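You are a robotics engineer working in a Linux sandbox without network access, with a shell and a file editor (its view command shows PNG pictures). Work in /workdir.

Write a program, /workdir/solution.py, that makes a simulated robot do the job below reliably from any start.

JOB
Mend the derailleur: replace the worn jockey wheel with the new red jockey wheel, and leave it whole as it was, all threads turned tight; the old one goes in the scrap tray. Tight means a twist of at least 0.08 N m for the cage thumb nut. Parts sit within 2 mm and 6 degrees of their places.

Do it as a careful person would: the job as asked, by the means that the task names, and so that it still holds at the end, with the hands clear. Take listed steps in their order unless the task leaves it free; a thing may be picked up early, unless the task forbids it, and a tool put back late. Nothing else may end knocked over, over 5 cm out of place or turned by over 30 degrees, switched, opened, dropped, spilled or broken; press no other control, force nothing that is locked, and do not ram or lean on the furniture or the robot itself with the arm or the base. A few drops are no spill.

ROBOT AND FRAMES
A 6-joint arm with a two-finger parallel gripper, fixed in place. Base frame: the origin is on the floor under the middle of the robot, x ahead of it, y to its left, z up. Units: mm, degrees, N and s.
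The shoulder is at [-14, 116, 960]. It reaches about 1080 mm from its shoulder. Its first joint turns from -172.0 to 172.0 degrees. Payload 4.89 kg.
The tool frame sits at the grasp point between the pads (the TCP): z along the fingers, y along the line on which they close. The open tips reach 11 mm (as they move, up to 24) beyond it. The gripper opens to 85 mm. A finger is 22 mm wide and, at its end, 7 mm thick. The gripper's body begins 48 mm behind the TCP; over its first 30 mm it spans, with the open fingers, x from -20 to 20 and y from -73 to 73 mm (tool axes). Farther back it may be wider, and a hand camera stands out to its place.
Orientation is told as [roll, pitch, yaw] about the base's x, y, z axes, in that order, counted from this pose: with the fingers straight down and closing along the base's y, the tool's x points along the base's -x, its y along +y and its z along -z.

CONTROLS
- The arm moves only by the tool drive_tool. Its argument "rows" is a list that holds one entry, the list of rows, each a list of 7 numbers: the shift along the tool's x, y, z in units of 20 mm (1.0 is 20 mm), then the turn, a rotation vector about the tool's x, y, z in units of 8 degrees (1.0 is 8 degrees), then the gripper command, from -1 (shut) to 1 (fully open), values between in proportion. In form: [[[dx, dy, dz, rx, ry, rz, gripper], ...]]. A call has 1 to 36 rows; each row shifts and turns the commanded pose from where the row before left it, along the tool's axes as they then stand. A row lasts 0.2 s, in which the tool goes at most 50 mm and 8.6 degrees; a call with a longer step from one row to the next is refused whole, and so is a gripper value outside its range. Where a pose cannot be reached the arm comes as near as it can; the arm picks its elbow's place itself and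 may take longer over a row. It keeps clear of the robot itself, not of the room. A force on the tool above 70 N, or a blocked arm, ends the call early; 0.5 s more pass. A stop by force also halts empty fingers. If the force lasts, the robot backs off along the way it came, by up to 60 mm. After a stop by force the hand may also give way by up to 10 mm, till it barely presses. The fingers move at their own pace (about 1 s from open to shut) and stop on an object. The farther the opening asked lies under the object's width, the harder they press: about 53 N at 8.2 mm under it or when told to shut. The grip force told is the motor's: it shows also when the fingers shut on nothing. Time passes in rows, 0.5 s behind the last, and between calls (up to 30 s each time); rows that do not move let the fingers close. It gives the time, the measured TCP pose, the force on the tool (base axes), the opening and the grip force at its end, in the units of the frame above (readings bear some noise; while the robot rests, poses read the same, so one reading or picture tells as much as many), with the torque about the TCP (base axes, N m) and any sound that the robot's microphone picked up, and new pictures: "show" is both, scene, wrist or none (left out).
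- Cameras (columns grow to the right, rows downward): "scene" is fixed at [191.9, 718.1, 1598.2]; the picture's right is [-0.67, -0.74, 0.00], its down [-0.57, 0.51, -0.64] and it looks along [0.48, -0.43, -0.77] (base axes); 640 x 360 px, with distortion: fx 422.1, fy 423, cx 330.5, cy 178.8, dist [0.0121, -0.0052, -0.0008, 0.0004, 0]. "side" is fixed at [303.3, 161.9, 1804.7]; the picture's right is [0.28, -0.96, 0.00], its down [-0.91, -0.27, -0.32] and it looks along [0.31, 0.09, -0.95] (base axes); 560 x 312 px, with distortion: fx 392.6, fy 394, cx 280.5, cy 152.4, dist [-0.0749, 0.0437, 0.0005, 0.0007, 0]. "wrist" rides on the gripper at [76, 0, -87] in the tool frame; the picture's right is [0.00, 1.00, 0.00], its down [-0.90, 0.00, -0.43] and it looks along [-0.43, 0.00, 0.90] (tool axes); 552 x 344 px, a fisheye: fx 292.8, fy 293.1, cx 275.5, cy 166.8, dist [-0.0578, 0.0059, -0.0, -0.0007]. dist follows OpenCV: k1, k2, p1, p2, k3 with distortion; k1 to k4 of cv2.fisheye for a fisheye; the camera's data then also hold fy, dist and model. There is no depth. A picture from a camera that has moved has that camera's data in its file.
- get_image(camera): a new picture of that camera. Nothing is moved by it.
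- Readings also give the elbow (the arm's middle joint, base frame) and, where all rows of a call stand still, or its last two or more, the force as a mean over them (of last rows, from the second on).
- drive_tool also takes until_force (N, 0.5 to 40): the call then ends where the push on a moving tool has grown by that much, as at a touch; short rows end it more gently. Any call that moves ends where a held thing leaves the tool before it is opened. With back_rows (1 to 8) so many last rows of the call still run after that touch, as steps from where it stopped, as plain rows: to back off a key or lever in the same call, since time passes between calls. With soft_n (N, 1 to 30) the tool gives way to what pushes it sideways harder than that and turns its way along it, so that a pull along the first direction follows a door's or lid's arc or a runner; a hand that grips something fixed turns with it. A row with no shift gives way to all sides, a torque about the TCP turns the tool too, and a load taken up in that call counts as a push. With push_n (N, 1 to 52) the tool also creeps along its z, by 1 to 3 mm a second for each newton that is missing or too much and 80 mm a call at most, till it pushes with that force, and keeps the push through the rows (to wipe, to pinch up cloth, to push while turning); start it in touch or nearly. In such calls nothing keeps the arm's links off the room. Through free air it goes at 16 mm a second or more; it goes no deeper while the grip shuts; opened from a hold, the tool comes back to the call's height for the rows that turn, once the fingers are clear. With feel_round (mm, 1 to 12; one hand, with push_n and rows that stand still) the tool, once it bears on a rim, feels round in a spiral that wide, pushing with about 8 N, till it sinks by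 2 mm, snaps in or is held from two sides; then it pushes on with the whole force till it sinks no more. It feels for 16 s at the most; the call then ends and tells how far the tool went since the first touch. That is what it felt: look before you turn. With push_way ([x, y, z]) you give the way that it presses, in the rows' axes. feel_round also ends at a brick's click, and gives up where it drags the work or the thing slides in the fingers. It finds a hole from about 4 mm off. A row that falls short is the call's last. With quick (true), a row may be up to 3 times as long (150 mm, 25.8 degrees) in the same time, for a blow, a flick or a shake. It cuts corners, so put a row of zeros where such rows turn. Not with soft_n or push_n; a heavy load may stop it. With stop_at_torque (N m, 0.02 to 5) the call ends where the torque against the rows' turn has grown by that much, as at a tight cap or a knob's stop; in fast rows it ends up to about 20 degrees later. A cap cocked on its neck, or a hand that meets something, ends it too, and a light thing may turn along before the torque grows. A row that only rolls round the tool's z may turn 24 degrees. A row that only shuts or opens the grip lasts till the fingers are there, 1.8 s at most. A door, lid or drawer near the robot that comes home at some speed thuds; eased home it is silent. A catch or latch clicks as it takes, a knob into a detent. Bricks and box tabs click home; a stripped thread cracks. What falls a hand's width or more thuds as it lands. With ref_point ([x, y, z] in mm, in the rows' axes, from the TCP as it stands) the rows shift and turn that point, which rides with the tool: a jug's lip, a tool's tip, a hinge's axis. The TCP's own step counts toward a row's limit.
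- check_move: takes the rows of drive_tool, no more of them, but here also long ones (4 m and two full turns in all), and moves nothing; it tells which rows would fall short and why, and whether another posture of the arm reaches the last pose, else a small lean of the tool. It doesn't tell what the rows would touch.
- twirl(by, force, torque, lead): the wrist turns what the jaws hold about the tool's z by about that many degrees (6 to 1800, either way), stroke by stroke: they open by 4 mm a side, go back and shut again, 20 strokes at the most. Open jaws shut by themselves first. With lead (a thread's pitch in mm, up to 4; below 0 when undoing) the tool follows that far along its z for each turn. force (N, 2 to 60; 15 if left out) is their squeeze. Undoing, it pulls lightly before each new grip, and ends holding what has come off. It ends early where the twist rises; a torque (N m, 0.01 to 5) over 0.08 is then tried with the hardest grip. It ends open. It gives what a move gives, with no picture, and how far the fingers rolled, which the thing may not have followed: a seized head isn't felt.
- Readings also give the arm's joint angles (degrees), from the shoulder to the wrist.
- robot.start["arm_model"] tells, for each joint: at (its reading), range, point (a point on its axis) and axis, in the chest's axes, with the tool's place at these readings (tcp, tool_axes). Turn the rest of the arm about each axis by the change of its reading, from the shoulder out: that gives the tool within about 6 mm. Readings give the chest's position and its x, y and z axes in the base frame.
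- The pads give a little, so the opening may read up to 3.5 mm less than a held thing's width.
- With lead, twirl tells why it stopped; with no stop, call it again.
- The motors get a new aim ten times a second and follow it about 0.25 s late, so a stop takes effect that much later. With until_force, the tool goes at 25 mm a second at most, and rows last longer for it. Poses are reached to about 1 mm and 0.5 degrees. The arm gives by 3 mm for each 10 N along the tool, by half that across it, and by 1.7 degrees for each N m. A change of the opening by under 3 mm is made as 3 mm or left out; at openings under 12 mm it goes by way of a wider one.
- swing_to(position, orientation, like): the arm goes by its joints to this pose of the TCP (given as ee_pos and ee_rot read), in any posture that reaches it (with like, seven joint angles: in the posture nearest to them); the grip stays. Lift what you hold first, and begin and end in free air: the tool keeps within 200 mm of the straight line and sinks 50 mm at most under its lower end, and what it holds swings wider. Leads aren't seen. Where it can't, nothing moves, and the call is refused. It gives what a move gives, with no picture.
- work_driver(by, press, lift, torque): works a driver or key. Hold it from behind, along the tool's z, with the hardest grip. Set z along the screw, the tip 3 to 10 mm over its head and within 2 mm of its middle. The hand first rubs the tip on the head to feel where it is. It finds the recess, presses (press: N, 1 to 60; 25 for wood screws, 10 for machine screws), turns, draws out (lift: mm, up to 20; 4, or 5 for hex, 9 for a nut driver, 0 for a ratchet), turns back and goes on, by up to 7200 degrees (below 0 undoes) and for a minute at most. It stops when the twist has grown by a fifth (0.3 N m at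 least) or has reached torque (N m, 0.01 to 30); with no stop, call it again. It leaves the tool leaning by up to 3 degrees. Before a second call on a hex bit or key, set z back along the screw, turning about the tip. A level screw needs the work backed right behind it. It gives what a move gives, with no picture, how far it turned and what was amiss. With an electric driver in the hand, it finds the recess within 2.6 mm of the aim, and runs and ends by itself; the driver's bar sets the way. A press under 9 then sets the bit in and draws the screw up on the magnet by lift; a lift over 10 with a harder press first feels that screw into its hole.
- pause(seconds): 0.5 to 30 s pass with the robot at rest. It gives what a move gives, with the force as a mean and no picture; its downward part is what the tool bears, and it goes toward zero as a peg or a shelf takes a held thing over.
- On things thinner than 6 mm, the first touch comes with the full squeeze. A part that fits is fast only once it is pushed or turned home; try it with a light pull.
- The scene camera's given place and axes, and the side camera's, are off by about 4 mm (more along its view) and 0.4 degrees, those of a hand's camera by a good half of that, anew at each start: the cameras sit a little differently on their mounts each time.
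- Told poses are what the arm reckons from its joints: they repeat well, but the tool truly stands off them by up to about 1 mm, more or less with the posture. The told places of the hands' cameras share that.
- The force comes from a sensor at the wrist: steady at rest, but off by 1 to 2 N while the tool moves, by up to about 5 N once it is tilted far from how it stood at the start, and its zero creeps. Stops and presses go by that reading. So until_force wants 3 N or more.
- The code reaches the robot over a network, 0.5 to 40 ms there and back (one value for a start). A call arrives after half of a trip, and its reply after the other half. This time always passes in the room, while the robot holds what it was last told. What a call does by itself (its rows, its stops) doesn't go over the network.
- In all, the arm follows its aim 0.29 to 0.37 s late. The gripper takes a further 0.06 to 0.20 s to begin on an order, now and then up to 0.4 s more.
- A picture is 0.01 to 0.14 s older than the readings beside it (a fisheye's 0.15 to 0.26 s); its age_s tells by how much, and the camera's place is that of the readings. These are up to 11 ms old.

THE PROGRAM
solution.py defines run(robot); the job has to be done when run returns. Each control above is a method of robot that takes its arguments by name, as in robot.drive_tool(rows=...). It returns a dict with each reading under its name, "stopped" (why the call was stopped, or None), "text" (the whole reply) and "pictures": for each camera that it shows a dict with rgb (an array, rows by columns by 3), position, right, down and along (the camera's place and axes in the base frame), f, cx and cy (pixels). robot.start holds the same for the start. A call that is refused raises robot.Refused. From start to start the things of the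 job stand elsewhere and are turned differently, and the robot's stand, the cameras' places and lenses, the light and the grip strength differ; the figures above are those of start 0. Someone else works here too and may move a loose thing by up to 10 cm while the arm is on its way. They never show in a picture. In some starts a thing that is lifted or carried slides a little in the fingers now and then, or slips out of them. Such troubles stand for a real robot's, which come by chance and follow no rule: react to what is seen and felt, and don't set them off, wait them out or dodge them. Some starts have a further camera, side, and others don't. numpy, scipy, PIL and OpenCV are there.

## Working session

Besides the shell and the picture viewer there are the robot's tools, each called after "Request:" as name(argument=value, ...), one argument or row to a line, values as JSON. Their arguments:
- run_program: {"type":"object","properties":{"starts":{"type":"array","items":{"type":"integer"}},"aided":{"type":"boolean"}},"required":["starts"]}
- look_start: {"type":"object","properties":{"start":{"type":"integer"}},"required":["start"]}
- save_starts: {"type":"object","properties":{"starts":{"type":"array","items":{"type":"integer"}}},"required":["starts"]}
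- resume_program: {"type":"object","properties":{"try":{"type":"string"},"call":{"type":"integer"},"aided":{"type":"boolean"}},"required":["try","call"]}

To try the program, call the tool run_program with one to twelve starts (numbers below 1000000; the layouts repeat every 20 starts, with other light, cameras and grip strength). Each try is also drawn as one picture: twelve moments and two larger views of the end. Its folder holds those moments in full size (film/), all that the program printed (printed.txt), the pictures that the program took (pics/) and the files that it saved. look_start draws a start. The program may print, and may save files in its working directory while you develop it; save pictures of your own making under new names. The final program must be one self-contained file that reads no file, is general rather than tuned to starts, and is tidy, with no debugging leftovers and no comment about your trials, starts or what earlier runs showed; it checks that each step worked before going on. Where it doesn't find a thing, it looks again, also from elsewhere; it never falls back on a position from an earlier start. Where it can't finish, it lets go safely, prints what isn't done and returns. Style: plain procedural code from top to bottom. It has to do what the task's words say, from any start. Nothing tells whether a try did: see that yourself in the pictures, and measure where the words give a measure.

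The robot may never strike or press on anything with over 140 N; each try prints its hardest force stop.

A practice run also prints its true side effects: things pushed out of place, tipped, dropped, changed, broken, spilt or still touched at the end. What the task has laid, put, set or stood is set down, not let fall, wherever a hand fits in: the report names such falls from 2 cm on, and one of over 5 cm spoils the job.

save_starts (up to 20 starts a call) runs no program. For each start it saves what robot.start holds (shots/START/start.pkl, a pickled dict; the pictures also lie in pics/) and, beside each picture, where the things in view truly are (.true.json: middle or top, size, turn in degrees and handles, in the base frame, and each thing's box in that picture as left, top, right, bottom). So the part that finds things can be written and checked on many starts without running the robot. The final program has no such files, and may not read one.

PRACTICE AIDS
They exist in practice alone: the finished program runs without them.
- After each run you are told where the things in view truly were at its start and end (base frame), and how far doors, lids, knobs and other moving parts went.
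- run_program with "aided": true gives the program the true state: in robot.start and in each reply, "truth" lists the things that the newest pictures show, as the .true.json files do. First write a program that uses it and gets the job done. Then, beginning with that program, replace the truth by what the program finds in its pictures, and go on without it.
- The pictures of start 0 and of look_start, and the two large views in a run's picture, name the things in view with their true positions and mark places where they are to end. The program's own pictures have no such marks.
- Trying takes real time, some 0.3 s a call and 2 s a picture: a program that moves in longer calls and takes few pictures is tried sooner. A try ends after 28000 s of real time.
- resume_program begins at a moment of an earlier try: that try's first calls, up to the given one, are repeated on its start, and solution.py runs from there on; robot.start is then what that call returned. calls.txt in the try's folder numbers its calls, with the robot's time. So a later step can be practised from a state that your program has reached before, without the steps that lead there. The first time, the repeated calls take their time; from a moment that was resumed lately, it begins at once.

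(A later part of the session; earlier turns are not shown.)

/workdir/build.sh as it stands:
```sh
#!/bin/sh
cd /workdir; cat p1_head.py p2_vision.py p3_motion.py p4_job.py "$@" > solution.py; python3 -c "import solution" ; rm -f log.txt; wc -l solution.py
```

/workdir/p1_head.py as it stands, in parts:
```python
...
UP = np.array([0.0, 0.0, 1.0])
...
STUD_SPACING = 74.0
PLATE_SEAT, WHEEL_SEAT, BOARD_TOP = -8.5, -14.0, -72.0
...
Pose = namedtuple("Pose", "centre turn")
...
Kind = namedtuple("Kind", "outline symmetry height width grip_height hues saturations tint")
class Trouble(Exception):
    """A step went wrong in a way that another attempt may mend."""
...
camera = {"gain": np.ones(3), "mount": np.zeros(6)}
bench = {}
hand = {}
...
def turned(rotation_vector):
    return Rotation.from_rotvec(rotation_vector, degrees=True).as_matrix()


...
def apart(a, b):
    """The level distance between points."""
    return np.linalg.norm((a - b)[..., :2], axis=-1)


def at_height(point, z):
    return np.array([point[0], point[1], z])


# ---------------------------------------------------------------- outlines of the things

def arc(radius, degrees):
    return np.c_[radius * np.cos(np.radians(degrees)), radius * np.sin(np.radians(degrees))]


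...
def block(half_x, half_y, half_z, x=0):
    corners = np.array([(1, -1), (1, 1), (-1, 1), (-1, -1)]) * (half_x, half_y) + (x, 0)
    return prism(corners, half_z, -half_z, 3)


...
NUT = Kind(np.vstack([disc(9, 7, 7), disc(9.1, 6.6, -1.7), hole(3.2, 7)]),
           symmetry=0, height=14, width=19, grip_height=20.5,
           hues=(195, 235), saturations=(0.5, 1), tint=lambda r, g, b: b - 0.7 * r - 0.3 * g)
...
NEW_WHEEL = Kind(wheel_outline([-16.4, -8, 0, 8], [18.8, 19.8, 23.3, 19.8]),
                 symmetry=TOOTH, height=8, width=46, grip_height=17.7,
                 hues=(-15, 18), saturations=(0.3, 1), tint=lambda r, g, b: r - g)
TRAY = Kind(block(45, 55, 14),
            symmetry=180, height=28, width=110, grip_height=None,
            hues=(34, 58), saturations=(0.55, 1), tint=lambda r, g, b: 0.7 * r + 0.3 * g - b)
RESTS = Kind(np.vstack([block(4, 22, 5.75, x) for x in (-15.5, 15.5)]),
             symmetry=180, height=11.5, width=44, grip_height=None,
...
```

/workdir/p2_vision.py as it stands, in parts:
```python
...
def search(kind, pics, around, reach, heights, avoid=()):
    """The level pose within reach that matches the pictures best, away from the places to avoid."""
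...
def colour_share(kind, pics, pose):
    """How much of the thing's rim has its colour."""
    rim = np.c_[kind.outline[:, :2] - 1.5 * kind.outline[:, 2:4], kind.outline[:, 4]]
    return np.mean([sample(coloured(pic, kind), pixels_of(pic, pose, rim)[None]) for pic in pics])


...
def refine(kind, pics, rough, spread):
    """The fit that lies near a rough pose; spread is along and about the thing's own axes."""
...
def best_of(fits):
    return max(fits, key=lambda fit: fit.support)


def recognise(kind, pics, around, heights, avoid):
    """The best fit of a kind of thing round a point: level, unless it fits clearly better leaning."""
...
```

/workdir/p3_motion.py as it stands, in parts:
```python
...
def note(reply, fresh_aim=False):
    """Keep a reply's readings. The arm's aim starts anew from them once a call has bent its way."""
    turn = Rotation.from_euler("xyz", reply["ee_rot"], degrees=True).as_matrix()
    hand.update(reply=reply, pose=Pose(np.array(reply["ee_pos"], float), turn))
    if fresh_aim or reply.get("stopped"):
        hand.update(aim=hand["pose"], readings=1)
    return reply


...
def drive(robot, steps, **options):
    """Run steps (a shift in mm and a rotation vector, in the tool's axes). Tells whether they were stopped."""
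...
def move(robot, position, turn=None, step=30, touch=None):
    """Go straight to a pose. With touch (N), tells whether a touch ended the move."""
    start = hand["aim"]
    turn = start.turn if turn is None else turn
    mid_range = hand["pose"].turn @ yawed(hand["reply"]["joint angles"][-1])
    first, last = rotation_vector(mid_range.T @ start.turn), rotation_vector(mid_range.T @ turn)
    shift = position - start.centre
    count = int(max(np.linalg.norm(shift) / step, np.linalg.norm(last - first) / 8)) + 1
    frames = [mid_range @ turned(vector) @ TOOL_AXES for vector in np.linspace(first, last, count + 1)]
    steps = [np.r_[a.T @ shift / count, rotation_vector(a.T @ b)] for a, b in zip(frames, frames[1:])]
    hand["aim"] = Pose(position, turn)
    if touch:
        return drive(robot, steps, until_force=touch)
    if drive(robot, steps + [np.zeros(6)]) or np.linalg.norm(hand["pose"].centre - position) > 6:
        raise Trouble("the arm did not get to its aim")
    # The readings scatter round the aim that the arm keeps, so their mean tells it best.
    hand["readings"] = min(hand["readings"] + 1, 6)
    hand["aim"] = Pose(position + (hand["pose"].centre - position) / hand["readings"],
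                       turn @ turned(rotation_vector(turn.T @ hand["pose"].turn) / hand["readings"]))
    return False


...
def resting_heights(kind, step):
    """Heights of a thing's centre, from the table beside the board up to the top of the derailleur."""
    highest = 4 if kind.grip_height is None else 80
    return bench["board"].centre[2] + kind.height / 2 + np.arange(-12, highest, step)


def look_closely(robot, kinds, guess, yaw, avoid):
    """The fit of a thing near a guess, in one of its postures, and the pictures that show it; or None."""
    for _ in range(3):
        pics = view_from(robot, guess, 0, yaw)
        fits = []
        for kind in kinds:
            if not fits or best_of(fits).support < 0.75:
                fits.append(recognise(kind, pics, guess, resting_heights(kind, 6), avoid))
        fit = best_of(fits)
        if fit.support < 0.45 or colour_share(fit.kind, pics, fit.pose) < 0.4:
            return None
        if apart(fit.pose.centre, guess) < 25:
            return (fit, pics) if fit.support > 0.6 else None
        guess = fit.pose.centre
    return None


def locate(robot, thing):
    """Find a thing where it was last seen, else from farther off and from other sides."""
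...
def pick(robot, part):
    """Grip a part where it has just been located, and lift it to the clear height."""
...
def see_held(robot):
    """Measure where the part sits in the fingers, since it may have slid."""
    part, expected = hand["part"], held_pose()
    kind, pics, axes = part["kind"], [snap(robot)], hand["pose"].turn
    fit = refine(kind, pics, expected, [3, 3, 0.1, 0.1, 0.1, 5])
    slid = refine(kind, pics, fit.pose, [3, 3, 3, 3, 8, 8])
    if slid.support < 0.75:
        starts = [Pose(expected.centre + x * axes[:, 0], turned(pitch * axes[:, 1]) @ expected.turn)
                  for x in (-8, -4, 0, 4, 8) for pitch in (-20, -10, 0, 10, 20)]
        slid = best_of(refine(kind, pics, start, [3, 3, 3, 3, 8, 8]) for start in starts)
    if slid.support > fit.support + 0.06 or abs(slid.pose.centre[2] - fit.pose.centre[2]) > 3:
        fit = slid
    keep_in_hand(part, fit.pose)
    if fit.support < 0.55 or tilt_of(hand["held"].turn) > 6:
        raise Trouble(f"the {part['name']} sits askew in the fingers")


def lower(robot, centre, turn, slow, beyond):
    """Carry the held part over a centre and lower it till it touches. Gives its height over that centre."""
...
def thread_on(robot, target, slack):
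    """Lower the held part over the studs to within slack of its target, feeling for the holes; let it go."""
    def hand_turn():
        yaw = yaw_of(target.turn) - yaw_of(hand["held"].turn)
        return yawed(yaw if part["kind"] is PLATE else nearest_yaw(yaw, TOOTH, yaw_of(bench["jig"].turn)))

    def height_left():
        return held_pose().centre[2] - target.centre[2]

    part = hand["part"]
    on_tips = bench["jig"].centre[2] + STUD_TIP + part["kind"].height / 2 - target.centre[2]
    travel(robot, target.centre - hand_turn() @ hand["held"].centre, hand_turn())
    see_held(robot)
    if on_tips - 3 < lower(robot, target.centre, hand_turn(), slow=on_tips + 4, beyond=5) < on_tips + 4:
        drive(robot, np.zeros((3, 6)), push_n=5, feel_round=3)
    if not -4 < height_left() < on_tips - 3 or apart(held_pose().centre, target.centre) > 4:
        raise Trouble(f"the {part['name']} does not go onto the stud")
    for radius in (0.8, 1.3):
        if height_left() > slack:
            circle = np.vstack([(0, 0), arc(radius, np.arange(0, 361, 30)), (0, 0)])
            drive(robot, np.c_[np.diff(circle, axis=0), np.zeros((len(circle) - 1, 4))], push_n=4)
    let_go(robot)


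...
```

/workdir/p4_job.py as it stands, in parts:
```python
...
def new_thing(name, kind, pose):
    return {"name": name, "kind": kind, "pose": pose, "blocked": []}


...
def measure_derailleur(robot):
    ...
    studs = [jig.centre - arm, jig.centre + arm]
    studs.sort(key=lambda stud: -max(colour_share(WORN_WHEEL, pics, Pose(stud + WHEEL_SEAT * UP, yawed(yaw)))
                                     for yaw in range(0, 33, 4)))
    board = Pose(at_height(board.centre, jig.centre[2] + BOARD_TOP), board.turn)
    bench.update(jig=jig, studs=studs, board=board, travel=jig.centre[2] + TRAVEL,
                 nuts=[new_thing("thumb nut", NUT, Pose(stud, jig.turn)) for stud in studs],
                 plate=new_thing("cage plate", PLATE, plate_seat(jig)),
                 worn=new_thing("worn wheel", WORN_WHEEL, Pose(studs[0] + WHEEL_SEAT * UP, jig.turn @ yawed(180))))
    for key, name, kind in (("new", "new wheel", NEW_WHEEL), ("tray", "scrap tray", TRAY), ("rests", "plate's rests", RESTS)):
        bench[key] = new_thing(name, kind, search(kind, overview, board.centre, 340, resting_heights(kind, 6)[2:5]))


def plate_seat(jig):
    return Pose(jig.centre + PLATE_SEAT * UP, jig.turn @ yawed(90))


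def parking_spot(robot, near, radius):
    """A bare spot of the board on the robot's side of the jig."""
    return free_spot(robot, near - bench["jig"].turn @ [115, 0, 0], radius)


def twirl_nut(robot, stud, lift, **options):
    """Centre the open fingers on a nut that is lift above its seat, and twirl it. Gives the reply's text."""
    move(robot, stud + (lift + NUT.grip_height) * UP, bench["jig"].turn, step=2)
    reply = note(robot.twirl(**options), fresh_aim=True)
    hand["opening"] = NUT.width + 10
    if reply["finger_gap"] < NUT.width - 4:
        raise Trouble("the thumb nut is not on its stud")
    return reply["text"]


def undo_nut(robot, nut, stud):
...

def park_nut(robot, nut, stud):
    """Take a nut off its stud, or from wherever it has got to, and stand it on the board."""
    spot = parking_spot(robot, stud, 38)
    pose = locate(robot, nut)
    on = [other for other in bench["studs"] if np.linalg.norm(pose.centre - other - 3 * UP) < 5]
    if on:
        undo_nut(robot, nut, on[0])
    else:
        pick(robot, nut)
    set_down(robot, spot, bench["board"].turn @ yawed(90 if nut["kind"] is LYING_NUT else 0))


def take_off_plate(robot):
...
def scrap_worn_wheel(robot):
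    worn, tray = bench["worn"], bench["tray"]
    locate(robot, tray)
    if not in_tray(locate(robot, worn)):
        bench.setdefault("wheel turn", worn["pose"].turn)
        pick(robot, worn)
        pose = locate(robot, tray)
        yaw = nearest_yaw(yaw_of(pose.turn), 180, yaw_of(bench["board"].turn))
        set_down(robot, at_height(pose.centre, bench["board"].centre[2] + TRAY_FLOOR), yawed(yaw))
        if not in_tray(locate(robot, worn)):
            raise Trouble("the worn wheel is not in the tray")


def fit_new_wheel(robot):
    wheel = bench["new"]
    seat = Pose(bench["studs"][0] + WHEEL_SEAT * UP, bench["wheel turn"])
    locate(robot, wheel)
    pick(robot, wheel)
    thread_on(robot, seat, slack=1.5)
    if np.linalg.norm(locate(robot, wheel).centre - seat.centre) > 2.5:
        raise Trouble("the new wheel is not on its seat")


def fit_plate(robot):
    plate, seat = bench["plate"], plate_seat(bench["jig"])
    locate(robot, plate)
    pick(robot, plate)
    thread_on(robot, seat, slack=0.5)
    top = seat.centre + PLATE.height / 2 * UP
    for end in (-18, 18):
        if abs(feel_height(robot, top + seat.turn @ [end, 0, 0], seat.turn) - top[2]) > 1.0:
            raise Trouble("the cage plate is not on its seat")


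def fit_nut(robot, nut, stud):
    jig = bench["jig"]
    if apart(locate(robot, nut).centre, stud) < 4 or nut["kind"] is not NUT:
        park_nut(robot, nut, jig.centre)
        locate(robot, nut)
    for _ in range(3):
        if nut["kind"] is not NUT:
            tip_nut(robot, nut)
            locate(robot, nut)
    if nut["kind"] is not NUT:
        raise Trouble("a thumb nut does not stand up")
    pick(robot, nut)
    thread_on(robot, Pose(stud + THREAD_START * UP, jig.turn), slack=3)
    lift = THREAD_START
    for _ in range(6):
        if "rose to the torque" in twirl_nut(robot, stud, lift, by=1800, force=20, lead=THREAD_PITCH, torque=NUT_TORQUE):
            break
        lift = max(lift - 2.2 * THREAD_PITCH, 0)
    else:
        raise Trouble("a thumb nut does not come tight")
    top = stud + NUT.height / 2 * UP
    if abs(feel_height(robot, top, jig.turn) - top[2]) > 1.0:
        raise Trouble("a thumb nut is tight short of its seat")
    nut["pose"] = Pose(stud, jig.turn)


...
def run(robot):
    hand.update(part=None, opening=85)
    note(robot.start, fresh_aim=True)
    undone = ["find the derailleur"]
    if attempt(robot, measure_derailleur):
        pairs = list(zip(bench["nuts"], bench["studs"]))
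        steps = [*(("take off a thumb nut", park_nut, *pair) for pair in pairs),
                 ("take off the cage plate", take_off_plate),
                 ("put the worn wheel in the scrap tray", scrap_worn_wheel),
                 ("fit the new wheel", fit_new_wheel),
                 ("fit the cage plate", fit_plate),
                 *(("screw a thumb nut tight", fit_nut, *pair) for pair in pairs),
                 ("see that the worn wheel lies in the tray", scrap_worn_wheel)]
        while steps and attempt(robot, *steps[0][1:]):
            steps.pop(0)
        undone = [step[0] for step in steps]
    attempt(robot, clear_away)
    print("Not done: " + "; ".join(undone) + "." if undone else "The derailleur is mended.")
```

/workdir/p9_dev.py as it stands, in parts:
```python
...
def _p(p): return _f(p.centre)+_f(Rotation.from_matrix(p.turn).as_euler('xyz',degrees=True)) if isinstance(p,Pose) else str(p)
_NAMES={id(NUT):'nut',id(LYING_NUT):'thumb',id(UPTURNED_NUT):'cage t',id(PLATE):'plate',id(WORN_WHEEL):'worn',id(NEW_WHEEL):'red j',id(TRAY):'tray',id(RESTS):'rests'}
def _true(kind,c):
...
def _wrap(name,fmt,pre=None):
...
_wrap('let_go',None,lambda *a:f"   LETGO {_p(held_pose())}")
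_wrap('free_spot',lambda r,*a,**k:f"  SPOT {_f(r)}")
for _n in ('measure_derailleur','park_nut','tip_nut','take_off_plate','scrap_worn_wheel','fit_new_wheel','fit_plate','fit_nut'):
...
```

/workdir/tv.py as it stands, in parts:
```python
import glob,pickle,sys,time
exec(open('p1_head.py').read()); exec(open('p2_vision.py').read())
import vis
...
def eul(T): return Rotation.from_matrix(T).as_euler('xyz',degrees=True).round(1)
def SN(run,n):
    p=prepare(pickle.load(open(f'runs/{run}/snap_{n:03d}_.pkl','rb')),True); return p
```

View /workdir/v/a.png

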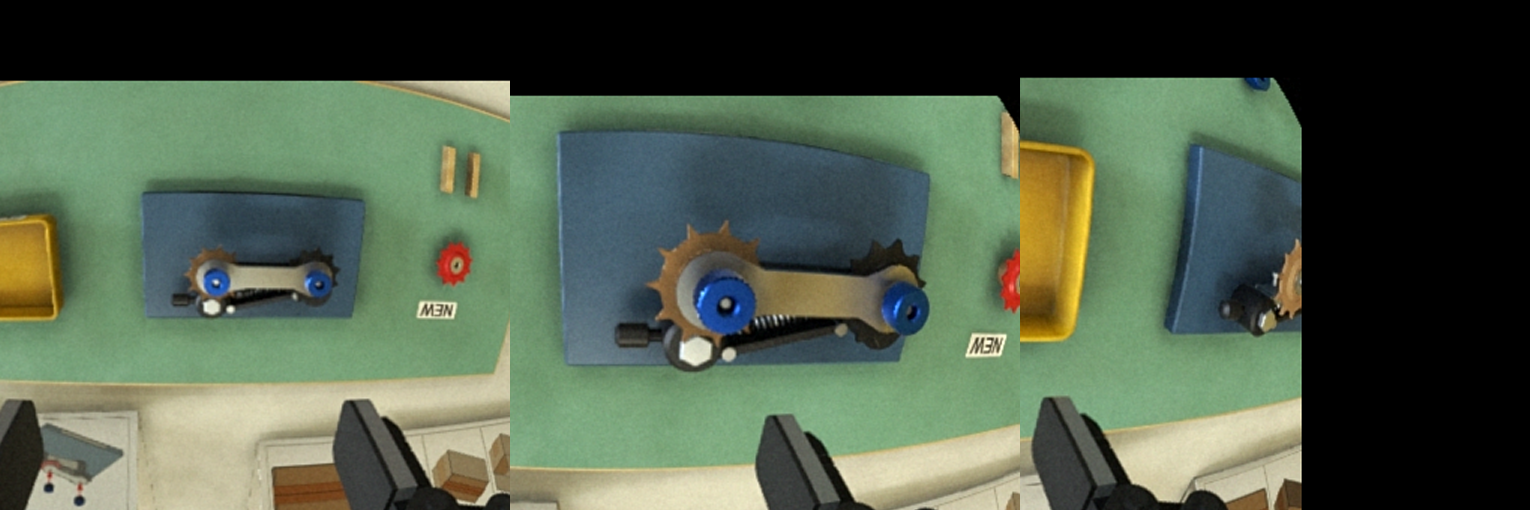

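```bash
cd /workdir && mkdir -p bak && cp p?_*.py bak/ && python3 - <<'E'
import re
def sub(f,a,b):
    s=open(f).read(); assert s.count(a)==1,(f,a,s.count(a)); open(f,'w').write(s.replace(a,b))

# head
sub('p1_head.py','''def at_height(point, z):
    return np.array([point[0], point[1], z])
''','''def at_height(point, z):
    return np.array([point[0], point[1], z])


def carried(pose, before, now):
    """Where a pose gets to when what bears it goes from one pose to another."""
    turn = now.turn @ before.turn.T
    return Pose(now.centre + turn @ (pose.centre - before.centre), turn @ pose.turn)
''')
sub('p1_head.py','''RESTS = Kind(''','''JIG_BASE = Kind(block(54.5, 94.8, 6.5),
                symmetry=180, height=13, width=190, grip_height=None,
                hues=(175, 230), saturations=(0.1, 0.75), tint=lambda r, g, b: 200 * (b - 0.8 * g) / (b + g + 15))
RESTS = Kind(''')

# motion
sub('p3_motion.py','hand.update(aim=hand["pose"], readings=1)','hand.update(aim=hand["pose"], readings=0)')
sub('p3_motion.py','''    hand["readings"] = min(hand["readings"] + 1, 6)
    hand["aim"] = Pose(position + (hand["pose"].centre - position) / hand["readings"],
''','''    miss = hand["pose"].centre - position
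    hand["readings"] = 1 if np.linalg.norm(miss) > 1.5 else min(hand["readings"] + 1, 6)
    hand["aim"] = Pose(position + miss / hand["readings"],
''')
sub('p3_motion.py','''    fit = refine(kind, pics, expected, [3, 3, 0.1, 0.1, 0.1, 5])
    slid = refine(kind, pics, fit.pose, [3, 3, 3, 3, 8, 8])
    if slid.support < 0.75:
        starts = [Pose(expected.centre + x * axes[:, 0], turned(pitch * axes[:, 1]) @ expected.turn)
                  for x in (-8, -4, 0, 4, 8) for pitch in (-20, -10, 0, 10, 20)]
        slid = best_of(refine(kind, pics, start, [3, 3, 3, 3, 8, 8]) for start in starts)
    if slid.support > fit.support + 0.06 or abs(slid.pose.centre[2] - fit.pose.centre[2]) > 3:
        fit = slid
''','''    fit = refine(kind, pics, expected, [3, 3, 0.3, 0.1, 0.1, 5])
    shifted = np.linalg.norm(fit.pose.centre - expected.centre) > 1.5
    if shifted or fit.support < 0.75:
        starts = [Pose(expected.centre + axes @ [x, 0, -z], turned(pitch * axes[:, 1]) @ expected.turn)
                  for x, z in ((0, 0), (0, 3), (0, 6), (-4, 0), (4, 0)) for pitch in (0, -12, 12)]
        slid = best_of(refine(kind, pics, start, [3, 3, 3, 3, 8, 8]) for start in starts)
        if slid.support > fit.support + (0 if shifted else 0.08):
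            fit = slid
''')
sub('p3_motion.py','''    if on_tips - 3 < lower(robot, target.centre, hand_turn(), slow=on_tips + 4, beyond=5) < on_tips + 4:
        drive(robot, np.zeros((3, 6)), push_n=5, feel_round=3)
''','''    lower(robot, target.centre, hand_turn(), slow=on_tips + 4, beyond=5)
    for feeling in ({}, {"feel_round": 3}):
        if on_tips - 3 < height_left() < on_tips + 4:
            drive(robot, np.zeros((8, 6)), push_n=5, **feeling)
''')

# job
sub('p4_job.py','''    for key, name, kind in (("new", "new wheel", NEW_WHEEL), ("tray", "scrap tray", TRAY), ("rests", "plate's rests", RESTS)):
        bench[key] = new_thing(name, kind, search(kind, overview, board.centre, 340, resting_heights(kind, 6)[2:5]))

''','''    for key, name, kind in (("new", "new wheel", NEW_WHEEL), ("tray", "scrap tray", TRAY), ("rests", "plate's rests", RESTS)):
        bench[key] = new_thing(name, kind, search(kind, overview, board.centre, 340, resting_heights(kind, 6)[2:5]))
    bench["base"] = new_thing("jig", JIG_BASE, jig)
    if apart(locate(robot, bench["base"]).centre, jig.centre) > 2:
        raise Trouble("the jig has been shifted")


def follow_jig(robot):
    """See whether the jig has been shifted; its studs and the parts on them go along with it."""
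    base, before = bench["base"], bench["base"]["pose"]
    now = locate(robot, base)
    now = Pose(at_height(now.centre, before.centre[2]), now.turn)
    studs = np.array([carried(Pose(stud, before.turn), before, now).centre for stud in bench["studs"]])
    if apart(studs, np.array(bench["studs"])).max() < 0.6:
        base["pose"] = before
        return
    for part in (*bench["nuts"], bench["plate"], bench["worn"], bench["new"]):
        if apart(part["pose"].centre, before.centre) < STUD_SPACING:
            part["pose"] = carried(part["pose"], before, now)
    base["pose"] = now
    bench.update(jig=carried(bench["jig"], before, now), studs=studs)

''')
sub('p4_job.py','''    move(robot, stud + (lift + NUT.grip_height) * UP, bench["jig"].turn, step=2)
''','''    for _ in range(3):
        move(robot, stud + (lift + NUT.grip_height) * UP, bench["jig"].turn, step=2)
        if apart(hand["pose"].centre, stud) < 1:
            break
''')
sub('p4_job.py','''def park_nut(robot, nut, stud):
    """Take a nut off its stud, or from wherever it has got to, and stand it on the board."""
    spot = parking_spot(robot, stud, 38)
''','''def park_nut(robot, index):
    """Take a nut off its stud, or from wherever it has got to, and stand it on the board."""
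    nut = bench["nuts"][index]
    follow_jig(robot)
    spot = parking_spot(robot, bench["studs"][index], 38)
''')
sub('p4_job.py','''        bench.setdefault("wheel turn", worn["pose"].turn)
''','''        bench.setdefault("wheel turn", bench["jig"].turn.T @ worn["pose"].turn)
''')
sub('p4_job.py','''    seat = Pose(bench["studs"][0] + WHEEL_SEAT * UP, bench["wheel turn"])
    locate(robot, wheel)
    pick(robot, wheel)
''','''    locate(robot, wheel)
    pick(robot, wheel)
    follow_jig(robot)
    seat = Pose(bench["studs"][0] + WHEEL_SEAT * UP, bench["jig"].turn @ bench["wheel turn"])
''')
sub('p4_job.py','''    plate, seat = bench["plate"], plate_seat(bench["jig"])
    locate(robot, plate)
    pick(robot, plate)
''','''    plate = bench["plate"]
    locate(robot, plate)
    pick(robot, plate)
    follow_jig(robot)
    seat = plate_seat(bench["jig"])
''')
sub('p4_job.py','''def fit_nut(robot, nut, stud):
    jig = bench["jig"]
    if apart(locate(robot, nut).centre, stud) < 4 or nut["kind"] is not NUT:
        park_nut(robot, nut, jig.centre)
''','''def fit_nut(robot, index):
    nut = bench["nuts"][index]
    if apart(locate(robot, nut).centre, bench["studs"][index]) < 4 or nut["kind"] is not NUT:
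        park_nut(robot, index)
''')
sub('p4_job.py','''    pick(robot, nut)
    thread_on(robot, Pose(stud + THREAD''','''    pick(robot, nut)
    follow_jig(robot)
    jig, stud = bench["jig"], bench["studs"][index]
    thread_on(robot, Pose(stud + THREAD''')
sub('p4_job.py','''        pairs = list(zip(bench["nuts"], bench["studs"]))
        steps = [*(("take off a thumb nut", park_nut, *pair) for pair in pairs),
''','''        steps = [("take off the first thumb nut", park_nut, 0),
                 ("take off the second thumb nut", park_nut, 1),
''')
sub('p4_job.py','''                 *(("screw a thumb nut tight", fit_nut, *pair) for pair in pairs),
''','''                 ("screw the first thumb nut tight", fit_nut, 0),
                 ("screw the second thumb nut tight", fit_nut, 1),
''')
sub('p9_dev.py',"id(RESTS):'rests'}","id(RESTS):'rests',id(JIG_BASE):'jig'}")
sub('p9_dev.py',"_wrap('free_spot'","_wrap('follow_jig',lambda r,*a,**k:f\"  JIG {_p(bench['jig'])}\")\n_wrap('free_spot'")
E
./build.sh p9_dev.py; cat > t12.py <<'E'
exec(open('tv.py').read())
for R in ('011_start7','011_start8'):
    camera['mount']=SN(R,20)['mount']
    bench['board']=Pose(np.array([615,350,752.]),np.eye(3))
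    for ns in ((9,10),(12,13),(16,17),(20,21),(31,32)):
        ps=[SN(R,n) for n in ns]; t=time.time()
        f=recognise(JIG_BASE,ps,np.array([630,350,824.]),[746.5,752.5,758.5],[])
        print(R,ns,ps[0]['ee'][0].round(0),f.pose.centre.round(2),eul(f.pose.turn),round(f.support,2),round(colour_share(JIG_BASE,ps,f.pose),2),round(time.time()-t,1))
E
python3 t12.py
```

```text
1041 solution.py
011_start7 (9, 10) [660. 277. 868.] [629.86 349.67 758.83] [ 0. -0. -0.] 0.92 0.91 0.3
011_start7 (12, 13) [661. 351. 868.] [629.73 349.7  758.91] [ 0.  -0.  -0.1] 0.94 0.86 0.2
011_start7 (16, 17) [660. 314. 868.] [629.98 349.57 758.89] [ 0.  -0.  -0.1] 0.96 0.91 0.2
011_start7 (20, 21) [660. 279. 869.] [629.79 349.81 758.94] [ 0. -0. -0.] 0.93 0.91 0.3
011_start7 (31, 32) [565. 515. 869.] [635.79 343.37 753.65] [-0.  -0.   1.2] 0.4 0.52 0.3
011_start8 (9, 10) [660. 278. 869.] [630.03 349.87 759.07] [-0. -0.  0.] 0.93 0.92 0.2
011_start8 (12, 13) [661. 352. 870.] [629.81 350.21 758.73] [ 0. -0.  0.] 0.94 0.91 0.2
011_start8 (16, 17) [660. 314. 869.] [630.   349.97 758.69] [ 0. -0.  0.] 0.96 0.93 0.3
011_start8 (20, 21) [660. 278. 868.] [629.93 350.29 758.96] [-0. -0.  0.] 0.92 0.9 0.3
011_start8 (31, 32) [565. 515. 869.] [635.92 343.51 753.8 ] [-0.  0.  1.] 0.44 0.52 0.3
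```

Request:
run_program(
  starts=[9,11,12,13,14,16,17,18],
  aided=true,
)

```text
start 9: the program ran to its end; ended at 1111 s after 280 calls; force stops 0; side effects: none; picture: runs/012_start9/film.png
truly, at the start (base frame, mm): black jockey wheel middle [630.0, 387.0, 810.0], turned -90.0 degrees; red jockey wheel middle [625.0, 550.0, 768.0], turned -90.0 degrees; cage plate middle [630.0, 350.0, 815.0], turned -90.0 degrees; cage thumb nut middle [630.0, 387.0, 824.0], turned -90.0 degrees; cage thumb nut middle [630.0, 313.0, 824.0], turned -90.0 degrees; worn jockey wheel middle [630.0, 313.0, 810.0], turned -90.0 degrees; scrap top [635.0, 125.0, 756.0], turned -90.0 degrees; scrap tray middle [635.0, 125.0, 766.0], turned -90.0 degrees; derailleur leaflet middle [933.0, 82.0, 873.0], turned -103.0 degrees; derailleur in its jig middle [630.0, 350.0, 790.0], turned -90.0 degrees; derailleur board middle [615.0, 350.0, 754.0], turned -90.0 degrees
truly, at the end (base frame, mm): black jockey wheel middle [630.0, 386.0, 810.0], turned -90.0 degrees; red jockey wheel middle [629.0, 313.0, 810.0], turned -92.0 degrees; cage plate middle [630.0, 349.0, 815.0], turned -90.0 degrees; cage thumb nut middle [630.0, 387.0, 824.0], turned -114.0 degrees; cage thumb nut middle [629.0, 313.0, 824.0], turned -113.0 degrees; worn jockey wheel middle [636.0, 124.0, 760.0], turned -90.0 degrees; scrap top [635.0, 125.0, 756.0], turned -90.0 degrees; scrap tray middle [635.0, 125.0, 766.0], turned -90.0 degrees; derailleur in its jig middle [629.0, 350.0, 790.0], turned -90.0 degrees; derailleur board middle [615.0, 350.0, 754.0], turned -90.0 degrees; derailleur leaflet middle [933.0, 82.0, 873.0], turned -103.0 degrees
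The derailleur is mended.

start 11: the program ran to its end; ended at 1146 s after 312 calls; force stops 0; side effects: none; picture: runs/012_start11/film.png
truly, at the start (base frame, mm): black jockey wheel middle [630.0, 337.0, 810.0], turned -90.0 degrees; red jockey wheel middle [625.0, 500.0, 768.0], turned -90.0 degrees; cage plate middle [630.0, 300.0, 815.0], turned -90.0 degrees; cage thumb nut middle [630.0, 337.0, 824.0], turned -90.0 degrees; cage thumb nut middle [630.0, 263.0, 824.0], turned -90.0 degrees; worn jockey wheel middle [630.0, 263.0, 810.0], turned -90.0 degrees; scrap top [635.0, 75.0, 756.0], turned -90.0 degrees
truly, at the end (base frame, mm): black jockey wheel middle [630.0, 336.0, 810.0], turned -90.0 degrees; red jockey wheel middle [629.0, 262.0, 810.0], turned -90.0 degrees; cage plate middle [630.0, 300.0, 815.0], turned -90.0 degrees; cage thumb nut middle [630.0, 337.0, 824.0], turned -114.0 degrees; cage thumb nut middle [630.0, 263.0, 824.0], turned -145.0 degrees; worn jockey wheel middle [635.0, 74.0, 760.0], turned -90.0 degrees; scrap top [635.0, 75.0, 756.0], turned -90.0 degrees; scrap tray middle [635.0, 75.0, 766.0], turned -90.0 degrees; derailleur in its jig middle [630.0, 300.0, 790.0], turned -90.0 degrees; derailleur board middle [615.0, 300.0, 754.0], turned -90.0 degrees; derailleur leaflet middle [943.0, 9.0, 873.0], turned -103.0 degrees
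Trouble: the thumb nut is not in the fingers.
The derailleur is mended.

start 12: the program ran to its end; ended at 1092 s after 281 calls; force stops 0; side effects: none; picture: runs/012_start12/film.png
truly, at the start (base frame, mm): black jockey wheel middle [630.0, 387.0, 810.0], turned -90.0 degrees; red jockey wheel middle [625.0, 550.0, 768.0], turned -90.0 degrees; cage plate middle [630.0, 350.0, 815.0], turned -90.0 degrees; cage thumb nut middle [630.0, 387.0, 824.0], turned -90.0 degrees; cage thumb nut middle [630.0, 313.0, 824.0], turned -90.0 degrees; worn jockey wheel middle [630.0, 313.0, 810.0], turned -90.0 degrees; scrap top [635.0, 125.0, 756.0], turned -90.0 degrees; derailleur in its jig middle [630.0, 350.0, 790.0], turned -90.0 degrees; derailleur board middle [615.0, 350.0, 754.0], turned -90.0 degrees; scrap tray middle [635.0, 125.0, 766.0], turned -90.0 degrees
truly, at the end (base frame, mm): black jockey wheel middle [630.0, 386.0, 810.0], turned -90.0 degrees; red jockey wheel middle [630.0, 312.0, 810.0], turned -90.0 degrees; cage plate middle [629.0, 350.0, 815.0], turned -90.0 degrees; cage thumb nut middle [630.0, 387.0, 824.0], turned -114.0 degrees; cage thumb nut middle [630.0, 313.0, 824.0], turned -113.0 degrees; worn jockey wheel middle [636.0, 125.0, 760.0], turned -90.0 degrees; scrap top [635.0, 125.0, 756.0], turned -90.0 degrees; scrap tray middle [635.0, 125.0, 766.0], turned -90.0 degrees; derailleur in its jig middle [630.0, 350.0, 790.0], turned -90.0 degrees; derailleur board middle [615.0, 350.0, 754.0], turned -90.0 degrees; derailleur leaflet middle [941.0, 93.0, 873.0], turned -88.0 degrees
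The derailleur is mended.

start 13: the program ran to its end; ended at 357 s after 130 calls; force stops 0; side effects: none; picture: runs/012_start13/film.png
truly, at the start (base frame, mm): black jockey wheel middle [630.0, 387.0, 810.0], turned -90.0 degrees; red jockey wheel middle [625.0, 550.0, 768.0], turned -90.0 degrees; cage plate middle [630.0, 350.0, 815.0], turned -90.0 degrees; cage thumb nut middle [630.0, 387.0, 824.0], turned -90.0 degrees; cage thumb nut middle [630.0, 313.0, 824.0], turned -90.0 degrees; worn jockey wheel middle [630.0, 313.0, 810.0], turned -90.0 degrees; scrap top [635.0, 125.0, 756.0], turned -90.0 degrees
truly, at the end (base frame, mm): black jockey wheel middle [630.0, 387.0, 810.0], turned -90.0 degrees; red jockey wheel middle [625.0, 550.0, 768.0], turned -90.0 degrees; cage plate middle [630.0, 350.0, 815.0], turned -90.0 degrees; cage thumb nut middle [630.0, 387.0, 824.0], turned -90.0 degrees; cage thumb nut middle [564.0, 313.0, 759.0], turned -45.0 degrees; worn jockey wheel middle [630.0, 313.0, 810.0], turned -90.0 degrees; scrap top [635.0, 125.0, 756.0], turned -90.0 degrees; derailleur in its jig middle [630.0, 350.0, 790.0], turned -90.0 degrees; derailleur board middle [615.0, 350.0, 754.0], turned -90.0 degrees; scrap tray middle [635.0, 125.0, 766.0], turned -90.0 degrees
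Trouble: the thumb nut is not in the fingers.
Trouble: something is in the fingers' way to the thumb nut.
Trouble: something is in the fingers' way to the thumb nut.
Trouble: something is in the fingers' way to the thumb nut.
Trouble: something is in the fingers' way to the thumb nut.
Trouble: something is in the fingers' way to the thumb nut.
Not done: take off the first thumb nut; take off the second thumb nut; take off the cage plate; put the worn wheel in the scrap tray; fit the new wheel; fit the cage plate; screw the first thumb nut tight; screw the second thumb nut tight; see that the worn wheel lies in the tray.

start 14: the program ran to its end; ended at 1269 s after 365 calls; force stops 0; side effects: none; picture: runs/012_start14/film.png
truly, at the start (base frame, mm): black jockey wheel middle [680.0, 337.0, 810.0], turned -90.0 degrees; red jockey wheel middle [675.0, 500.0, 768.0], turned -90.0 degrees; cage plate middle [680.0, 300.0, 815.0], turned -90.0 degrees; cage thumb nut middle [680.0, 337.0, 824.0], turned -90.0 degrees; cage thumb nut middle [680.0, 263.0, 824.0], turned -90.0 degrees; worn jockey wheel middle [680.0, 263.0, 810.0], turned -90.0 degrees; scrap top [685.0, 75.0, 756.0], turned -90.0 degrees; derailleur in its jig middle [680.0, 300.0, 790.0], turned -90.0 degrees; derailleur board middle [665.0, 300.0, 754.0], turned -90.0 degrees; scrap tray middle [685.0, 75.0, 766.0], turned -90.0 degrees
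truly, at the end (base frame, mm): black jockey wheel middle [680.0, 336.0, 810.0], turned -90.0 degrees; red jockey wheel middle [680.0, 262.0, 810.0], turned -90.0 degrees; cage plate middle [680.0, 300.0, 815.0], turned -90.0 degrees; cage thumb nut middle [680.0, 337.0, 824.0], turned -115.0 degrees; cage thumb nut middle [680.0, 263.0, 824.0], turned 157.0 degrees; worn jockey wheel middle [685.0, 75.0, 760.0], turned -90.0 degrees; scrap top [685.0, 75.0, 756.0], turned -90.0 degrees; scrap tray middle [685.0, 75.0, 766.0], turned -90.0 degrees; derailleur in its jig middle [680.0, 300.0, 790.0], turned -90.0 degrees; derailleur leaflet middle [950.0, -8.0, 873.0], turned -84.0 degrees; derailleur board middle [665.0, 300.0, 754.0], turned -90.0 degrees
Trouble: the thumb nut is not in the fingers.
Trouble: the thumb nut is not in the fingers.
The derailleur is mended.

start 16: the program ran to its end; ended at 782 s after 270 calls; force stops 0; side effects: none; picture: runs/012_start16/film.png
truly, at the start (base frame, mm): black jockey wheel middle [680.0, 387.0, 810.0], turned -90.0 degrees; red jockey wheel middle [675.0, 550.0, 768.0], turned -90.0 degrees; cage plate middle [680.0, 350.0, 815.0], turned -90.0 degrees; cage thumb nut middle [680.0, 387.0, 824.0], turned -90.0 degrees; cage thumb nut middle [680.0, 313.0, 824.0], turned -90.0 degrees; worn jockey wheel middle [680.0, 313.0, 810.0], turned -90.0 degrees; scrap top [685.0, 125.0, 756.0], turned -90.0 degrees; scrap tray middle [685.0, 125.0, 766.0], turned -90.0 degrees; derailleur leaflet middle [981.0, 32.0, 873.0], turned -98.0 degrees; derailleur in its jig middle [680.0, 350.0, 790.0], turned -90.0 degrees; derailleur board middle [665.0, 350.0, 754.0], turned -90.0 degrees
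truly, at the end (base frame, mm): black jockey wheel middle [680.0, 386.0, 810.0], turned -90.0 degrees; red jockey wheel middle [680.0, 312.0, 810.0], turned -90.0 degrees; cage plate middle [680.0, 350.0, 815.0], turned -90.0 degrees; cage thumb nut middle [565.0, 386.0, 759.0], turned -113.0 degrees; cage thumb nut middle [610.0, 346.0, 759.0], turned 56.0 degrees; worn jockey wheel middle [685.0, 124.0, 760.0], turned -90.0 degrees; scrap top [685.0, 125.0, 756.0], turned -90.0 degrees; derailleur in its jig middle [680.0, 350.0, 790.0], turned -90.0 degrees; derailleur board middle [665.0, 350.0, 754.0], turned -90.0 degrees; scrap tray middle [685.0, 125.0, 766.0], turned -90.0 degrees
Trouble: the thumb nut is not in the fingers.
Trouble: something is in the fingers' way to the thumb nut.
Trouble: something is in the fingers' way to the thumb nut.
Trouble: something is in the fingers' way to the thumb nut.
Trouble: something is in the fingers' way to the thumb nut.
Trouble: something is in the fingers' way to the thumb nut.
Not done: screw the first thumb nut tight; screw the second thumb nut tight; see that the worn wheel lies in the tray.

start 17: the program ran to its end; ended at 1100 s after 283 calls; force stops 0; side effects: none; picture: runs/012_start17/film.png
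truly, at the start (base frame, mm): black jockey wheel middle [630.0, 337.0, 810.0], turned -90.0 degrees; red jockey wheel middle [625.0, 500.0, 768.0], turned -90.0 degrees; cage plate middle [630.0, 300.0, 815.0], turned -90.0 degrees; cage thumb nut middle [630.0, 337.0, 824.0], turned -90.0 degrees; cage thumb nut middle [630.0, 263.0, 824.0], turned -90.0 degrees; worn jockey wheel middle [630.0, 263.0, 810.0], turned -90.0 degrees; scrap top [635.0, 75.0, 756.0], turned -90.0 degrees; derailleur in its jig middle [630.0, 300.0, 790.0], turned -90.0 degrees; derailleur board middle [615.0, 300.0, 754.0], turned -90.0 degrees
truly, at the end (base frame, mm): black jockey wheel middle [630.0, 337.0, 810.0], turned -90.0 degrees; red jockey wheel middle [630.0, 263.0, 810.0], turned -90.0 degrees; cage plate middle [630.0, 300.0, 815.0], turned -90.0 degrees; cage thumb nut middle [630.0, 337.0, 824.0], turned -114.0 degrees; cage thumb nut middle [630.0, 263.0, 824.0], turned -126.0 degrees; worn jockey wheel middle [635.0, 75.0, 760.0], turned -90.0 degrees; scrap top [635.0, 75.0, 756.0], turned -90.0 degrees; scrap tray middle [635.0, 75.0, 766.0], turned -90.0 degrees; derailleur in its jig middle [630.0, 300.0, 790.0], turned -90.0 degrees; derailleur board middle [615.0, 300.0, 754.0], turned -90.0 degrees; derailleur leaflet middle [902.0, -40.0, 873.0], turned -95.0 degrees
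The derailleur is mended.

start 18: the program ran to its end; ended at 1092 s after 289 calls; force stops 0; side effects: none; picture: runs/012_start18/film.png
truly, at the start (base frame, mm): black jockey wheel middle [630.0, 387.0, 810.0], turned -90.0 degrees; red jockey wheel middle [625.0, 550.0, 768.0], turned -90.0 degrees; cage plate middle [630.0, 350.0, 815.0], turned -90.0 degrees; cage thumb nut middle [630.0, 387.0, 824.0], turned -90.0 degrees; cage thumb nut middle [630.0, 313.0, 824.0], turned -90.0 degrees; worn jockey wheel middle [630.0, 313.0, 810.0], turned -90.0 degrees; scrap top [635.0, 125.0, 756.0], turned -90.0 degrees
truly, at the end (base frame, mm): black jockey wheel middle [630.0, 387.0, 810.0], turned -90.0 degrees; red jockey wheel middle [629.0, 313.0, 810.0], turned -91.0 degrees; cage plate middle [630.0, 350.0, 815.0], turned -90.0 degrees; cage thumb nut middle [630.0, 387.0, 824.0], turned -113.0 degrees; cage thumb nut middle [630.0, 313.0, 824.0], turned -114.0 degrees; worn jockey wheel middle [636.0, 125.0, 760.0], turned -90.0 degrees; scrap top [635.0, 125.0, 756.0], turned -90.0 degrees; scrap tray middle [635.0, 125.0, 766.0], turned -90.0 degrees; derailleur in its jig middle [630.0, 350.0, 790.0], turned -90.0 degrees; derailleur board middle [615.0, 350.0, 754.0], turned -90.0 degrees; derailleur leaflet middle [924.0, 46.0, 873.0], turned -102.0 degrees
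The derailleur is mended.
```

```bash
cd /workdir; sed -n '/#4[0-9] twirl/,$p' runs/012_start13/log.txt | grep -v "refine\|pic " | cut -c1-200 | head -60
```

```text
      #40 twirl {'by': -1800, 'force': 30, 'lead': -0.8} t 129.3 (630.7 312.3 847.8) (-0.9 -0.3 170.5) F (-0.0 -0.6 -0.4) Tz 0.01 gap 28.7 0.1 fingers rolled: -891.0 | strokes: 7
      #41 drive  t 134.5 (630.9 312.5 845.8) (0.1 -0.1 0.2) F (-0.5 -0.6 0.2) Tz 0.0 gap 28.7 0.0 
      #42 twirl {'by': -1800, 'force': 30, 'lead': -0.8} t 201.9 (630.0 312.8 849.5) (0.0 -0.3 170.4) F (-0.1 -0.5 -0.5) Tz 0.0 gap 28.3 0.0 fingers rolled: -890.0 | strokes: 6
      #43 drive  t 207.1 (629.9 312.7 847.5) (0.1 -0.1 0.2) F (0.0 0.0 -0.2) Tz 0.0 gap 28.3 0.0 
      #44 twirl {'by': -1800, 'force': 30, 'lead': -0.8} t 243.6 (630.2 312.8 854.6) (-0.1 -0.1 170.0) F (0.0 -0.1 -0.1) Tz 0.0 gap 17.5 40.7 fingers rolled: -530.0 | strokes: 4 | stopped: it has come
      #45 drive  t 245.0 (630.2 312.8 854.6) (-0.1 -0.1 170.0) F (-0.2 -0.2 -0.0) Tz 0.0 gap 17.5 25.3 
      #46 drive {'until_force': 12} t 246.3 (630.1 312.8 868.3) (-0.1 -0.1 170.0) F (-0.1 -0.3 -0.5) Tz -0.02 gap 17.5 25.6 
      #47 drive  t 247.3 (630.2 312.8 868.2) (-0.1 -0.1 170.0) F (0.1 -0.4 -0.2) Tz -0.02 gap 17.5 25.2 
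      #48 drive  t 250.8 (552.6 312.3 868.6) (-0.1 -0.1 54.9) F (0.6 -0.3 0.4) Tz 0.01 gap 10.8 0.0 heard: thud | stopped in row 15: the held thing left the tool; the commanded pose is now the measure
      #49 pause {'seconds': 2} t 253.3 (552.5 312.3 868.5) (-0.1 0.0 55.1) F (0.1 -0.5 0.2) Tz 0.0 gap 10.8 0.1 
TROUBLE the thumb nut is not in the fingers
STEP park_nut call 49 t 253.3
      #50 drive  t 255.5 (660.3 314.6 868.4) (-0.3 0.2 0.0) F (-0.5 -0.4 -0.2) Tz 0.01 gap 85.0 0.1 
      #52 drive  t 256.9 (659.9 383.8 869.3) (0.3 -0.3 0.1) F (0.1 -0.2 -0.2) Tz 0.0 gap 85.0 0.0 
    recog jig (630.1 349.7 758.3)(0.0 -0.0 0.2) sup 0.94 col 0.82
  LOCATE jig (630.1 349.7 758.3)(0.0 -0.0 0.2) TRUE (630 350 790) y-90.0 t0
  JIG (630.5 349.6 823.8)(0.0 0.0 0.1)
      #54 drive  t 259.1 (545.3 311.9 938.5) (0.0 -0.1 0.0) F (0.3 -0.4 -0.2) Tz -0.01 gap 85.0 0.1 
  SPOT (515.6 312.4 751.8)
      #56 drive  t 260.5 (582.5 277.2 868.5) (0.0 -0.1 0.0) F (-0.4 0.1 -0.3) Tz 0.01 gap 85.0 0.1 
      #58 drive  t 261.9 (582.7 347.5 868.4) (0.0 -0.1 0.1) F (0.3 -0.7 -0.5) Tz 0.0 gap 85.0 0.0 
    recog nut (564.5 312.2 758.8)(0.0 -0.0 -0.0) sup 0.84 col 1.00
  LOCATE thumb nut (564.5 312.2 758.8)(0.0 -0.0 -0.0) TRUE (564 313 759) y-45.0 t0
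      #60 drive  t 263.4 (564.4 312.0 868.9) (0.3 -0.2 0.0) F (0.4 -0.2 -0.7) Tz 0.0 gap 31.5 0.1 
      #61 drive  t 264.1 (564.3 312.1 868.8) (0.2 -0.2 0.0) F (0.2 -0.2 -0.5) Tz -0.01 gap 31.5 0.1 
      #62 drive {'until_force': 5} t 267.7 (564.2 312.3 793.7) (0.2 -0.1 0.0) F (-0.3 -0.3 0.5) Tz 0.01 gap 31.5 0.1 
      #63 drive {'until_force': 3} t 269.8 (564.5 312.2 789.5) (0.2 -0.2 0.0) F (-0.7 -0.6 0.4) Tz 0.01 gap 31.5 0.1 stopped in row 8: the force on the tool changed by as much as was asked; the comman
TROUBLE something is in the fingers' way to the thumb nut
      #64 drive {'until_force': 12} t 271.8 (564.2 312.2 815.0) (0.2 -0.2 0.0) F (-0.5 -0.1 -0.3) Tz 0.0 gap 31.5 0.0 
      #65 drive  t 273.1 (564.7 312.2 868.4) (0.2 -0.2 0.0) F (0.0 0.0 -0.6) Tz 0.0 gap 31.5 0.0 
STEP park_nut call 65 t 273.1
      #66 drive  t 274.7 (660.7 313.8 868.1) (0.1 0.2 0.1) F (-0.3 -0.4 -0.5) Tz 0.01 gap 84.7 0.0 
      #68 drive  t 276.1 (660.0 384.6 868.6) (-0.1 0.1 0.1) F (0.1 -0.7 0.1) Tz 0.01 gap 84.7 0.1 
    recog jig (630.5 349.2 757.8)(-0.0 -0.0 0.1) sup 0.93 col 0.83
  LOCATE jig (630.5 349.2 757.8)(-0.0 -0.0 0.1) TRUE (630 350 790) y-90.0 t0
  JIG (630.5 349.6 823.8)(0.0 0.0 0.1)
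      #70 drive  t 278.3 (545.3 312.8 938.9) (-0.1 0.1 0.1) F (-0.5 -0.4 0.1) Tz 0.0 gap 84.7 0.1 
  SPOT (515.6 312.4 751.8)
      #72 drive  t 279.9 (594.6 277.3 869.0) (-0.1 0.1 0.1) F (-0.6 -0.6 -0.1) Tz 0.01 gap 84.7 0.1 
      #74 drive  t 281.4 (595.0 347.0 868.6) (-0.1 0.2 0.1) F (-0.3 -0.7 -0.1) Tz -0.01 gap 84.7 0.0 
    recog nut (564.9 312.3 758.1)(0.0 -0.0 0.0) sup 0.84 col 1.00
  LOCATE thumb nut (564.9 312.3 758.1)(0.0 -0.0 0.0) TRUE (564 313 759) y-45.0 t0
      #76 drive  t 283.2 (565.0 312.8 868.9) (0.1 0.0 29.7) F (0.3 0.1 0.2) Tz 0.01 gap 31.1 0.2 
      #77 drive  t 284.0 (565.0 312.9 868.9) (0.1 0.0 29.6) F (0.2 0.1 -0.1) Tz 0.01 gap 31.1 0.0 
      #78 drive {'until_force': 5} t 287.8 (565.6 312.9 793.8) (0.1 0.0 29.7) F (0.6 -0.6 0.0) Tz 0.02 gap 31.1 0.1 
      #79 drive {'until_force': 3} t 289.8 (565.2 312.7 789.3) (0.0 0.0 29.7) F (0.0 -0.3 0.2) Tz 0.01 gap 31.1 0.0 stopped in row 8: the force on the tool changed by as much as was asked; the command
TROUBLE something is in the fingers' way to the thumb nut
      #80 drive {'until_force': 12} t 291.8 (565.2 312.7 815.2) (0.1 0.0 29.6) F (-0.4 -1.0 -1.0) Tz -0.01 gap 31.1 0.0 
      #81 drive  t 293.2 (564.9 312.8 868.3) (0.1 0.0 29.7) F (-0.2 -0.4 -0.5) Tz -0.01 gap 31.1 0.0 
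STEP park_nut call 81 t 293.2
      #82 drive  t 294.8 (660.5 314.7 869.4) (-0.1 -0.2 0.1) F (-0.2 0.0 -0.2) Tz 0.0 gap 85.0 0.0 
      #84 drive  t 296.2 (660.5 384.4 868.4) (-0.1 -0.1 0.2) F (-0.8 -0.6 -0.5) Tz 0.0 gap 85.0 0.0 
    recog jig (630.9 349.5 758.5)(0.0 -0.0 0.1) sup 0.85 col 0.82
  LOCATE jig (630.9 349.5 758.5)(0.0 -0.0 0.1) TRUE (630 350 790) y-90.0 t0
  JIG (631.2 349.8 823.8)(-0.0 0.0 0.1)
      #86 drive  t 298.4 (546.2 312.2 939.2) (-0.1 -0.2 0.2) F (0.3 0.0 0.1) Tz 0.0 gap 85.0 0.0 
  SPOT (516.2 312.5 751.8)
      #88 drive  t 300.0 (594.6 277.0 868.8) (-0.1 -0.1 0.1) F (0.0 -0.7 0.0) Tz 0.01 gap 85.0 0.1 
      #90 drive  t 301.4 (594.6 346.9 868.7) (-0.1 -0.1 0.2) F (0.1 -0.4 0.2) Tz 0.0 gap 85.0 0.0 
    recog nut (564.9 312.2 758.1)(0.0 -0.0 0.0) sup 0.84 col 1.00
```

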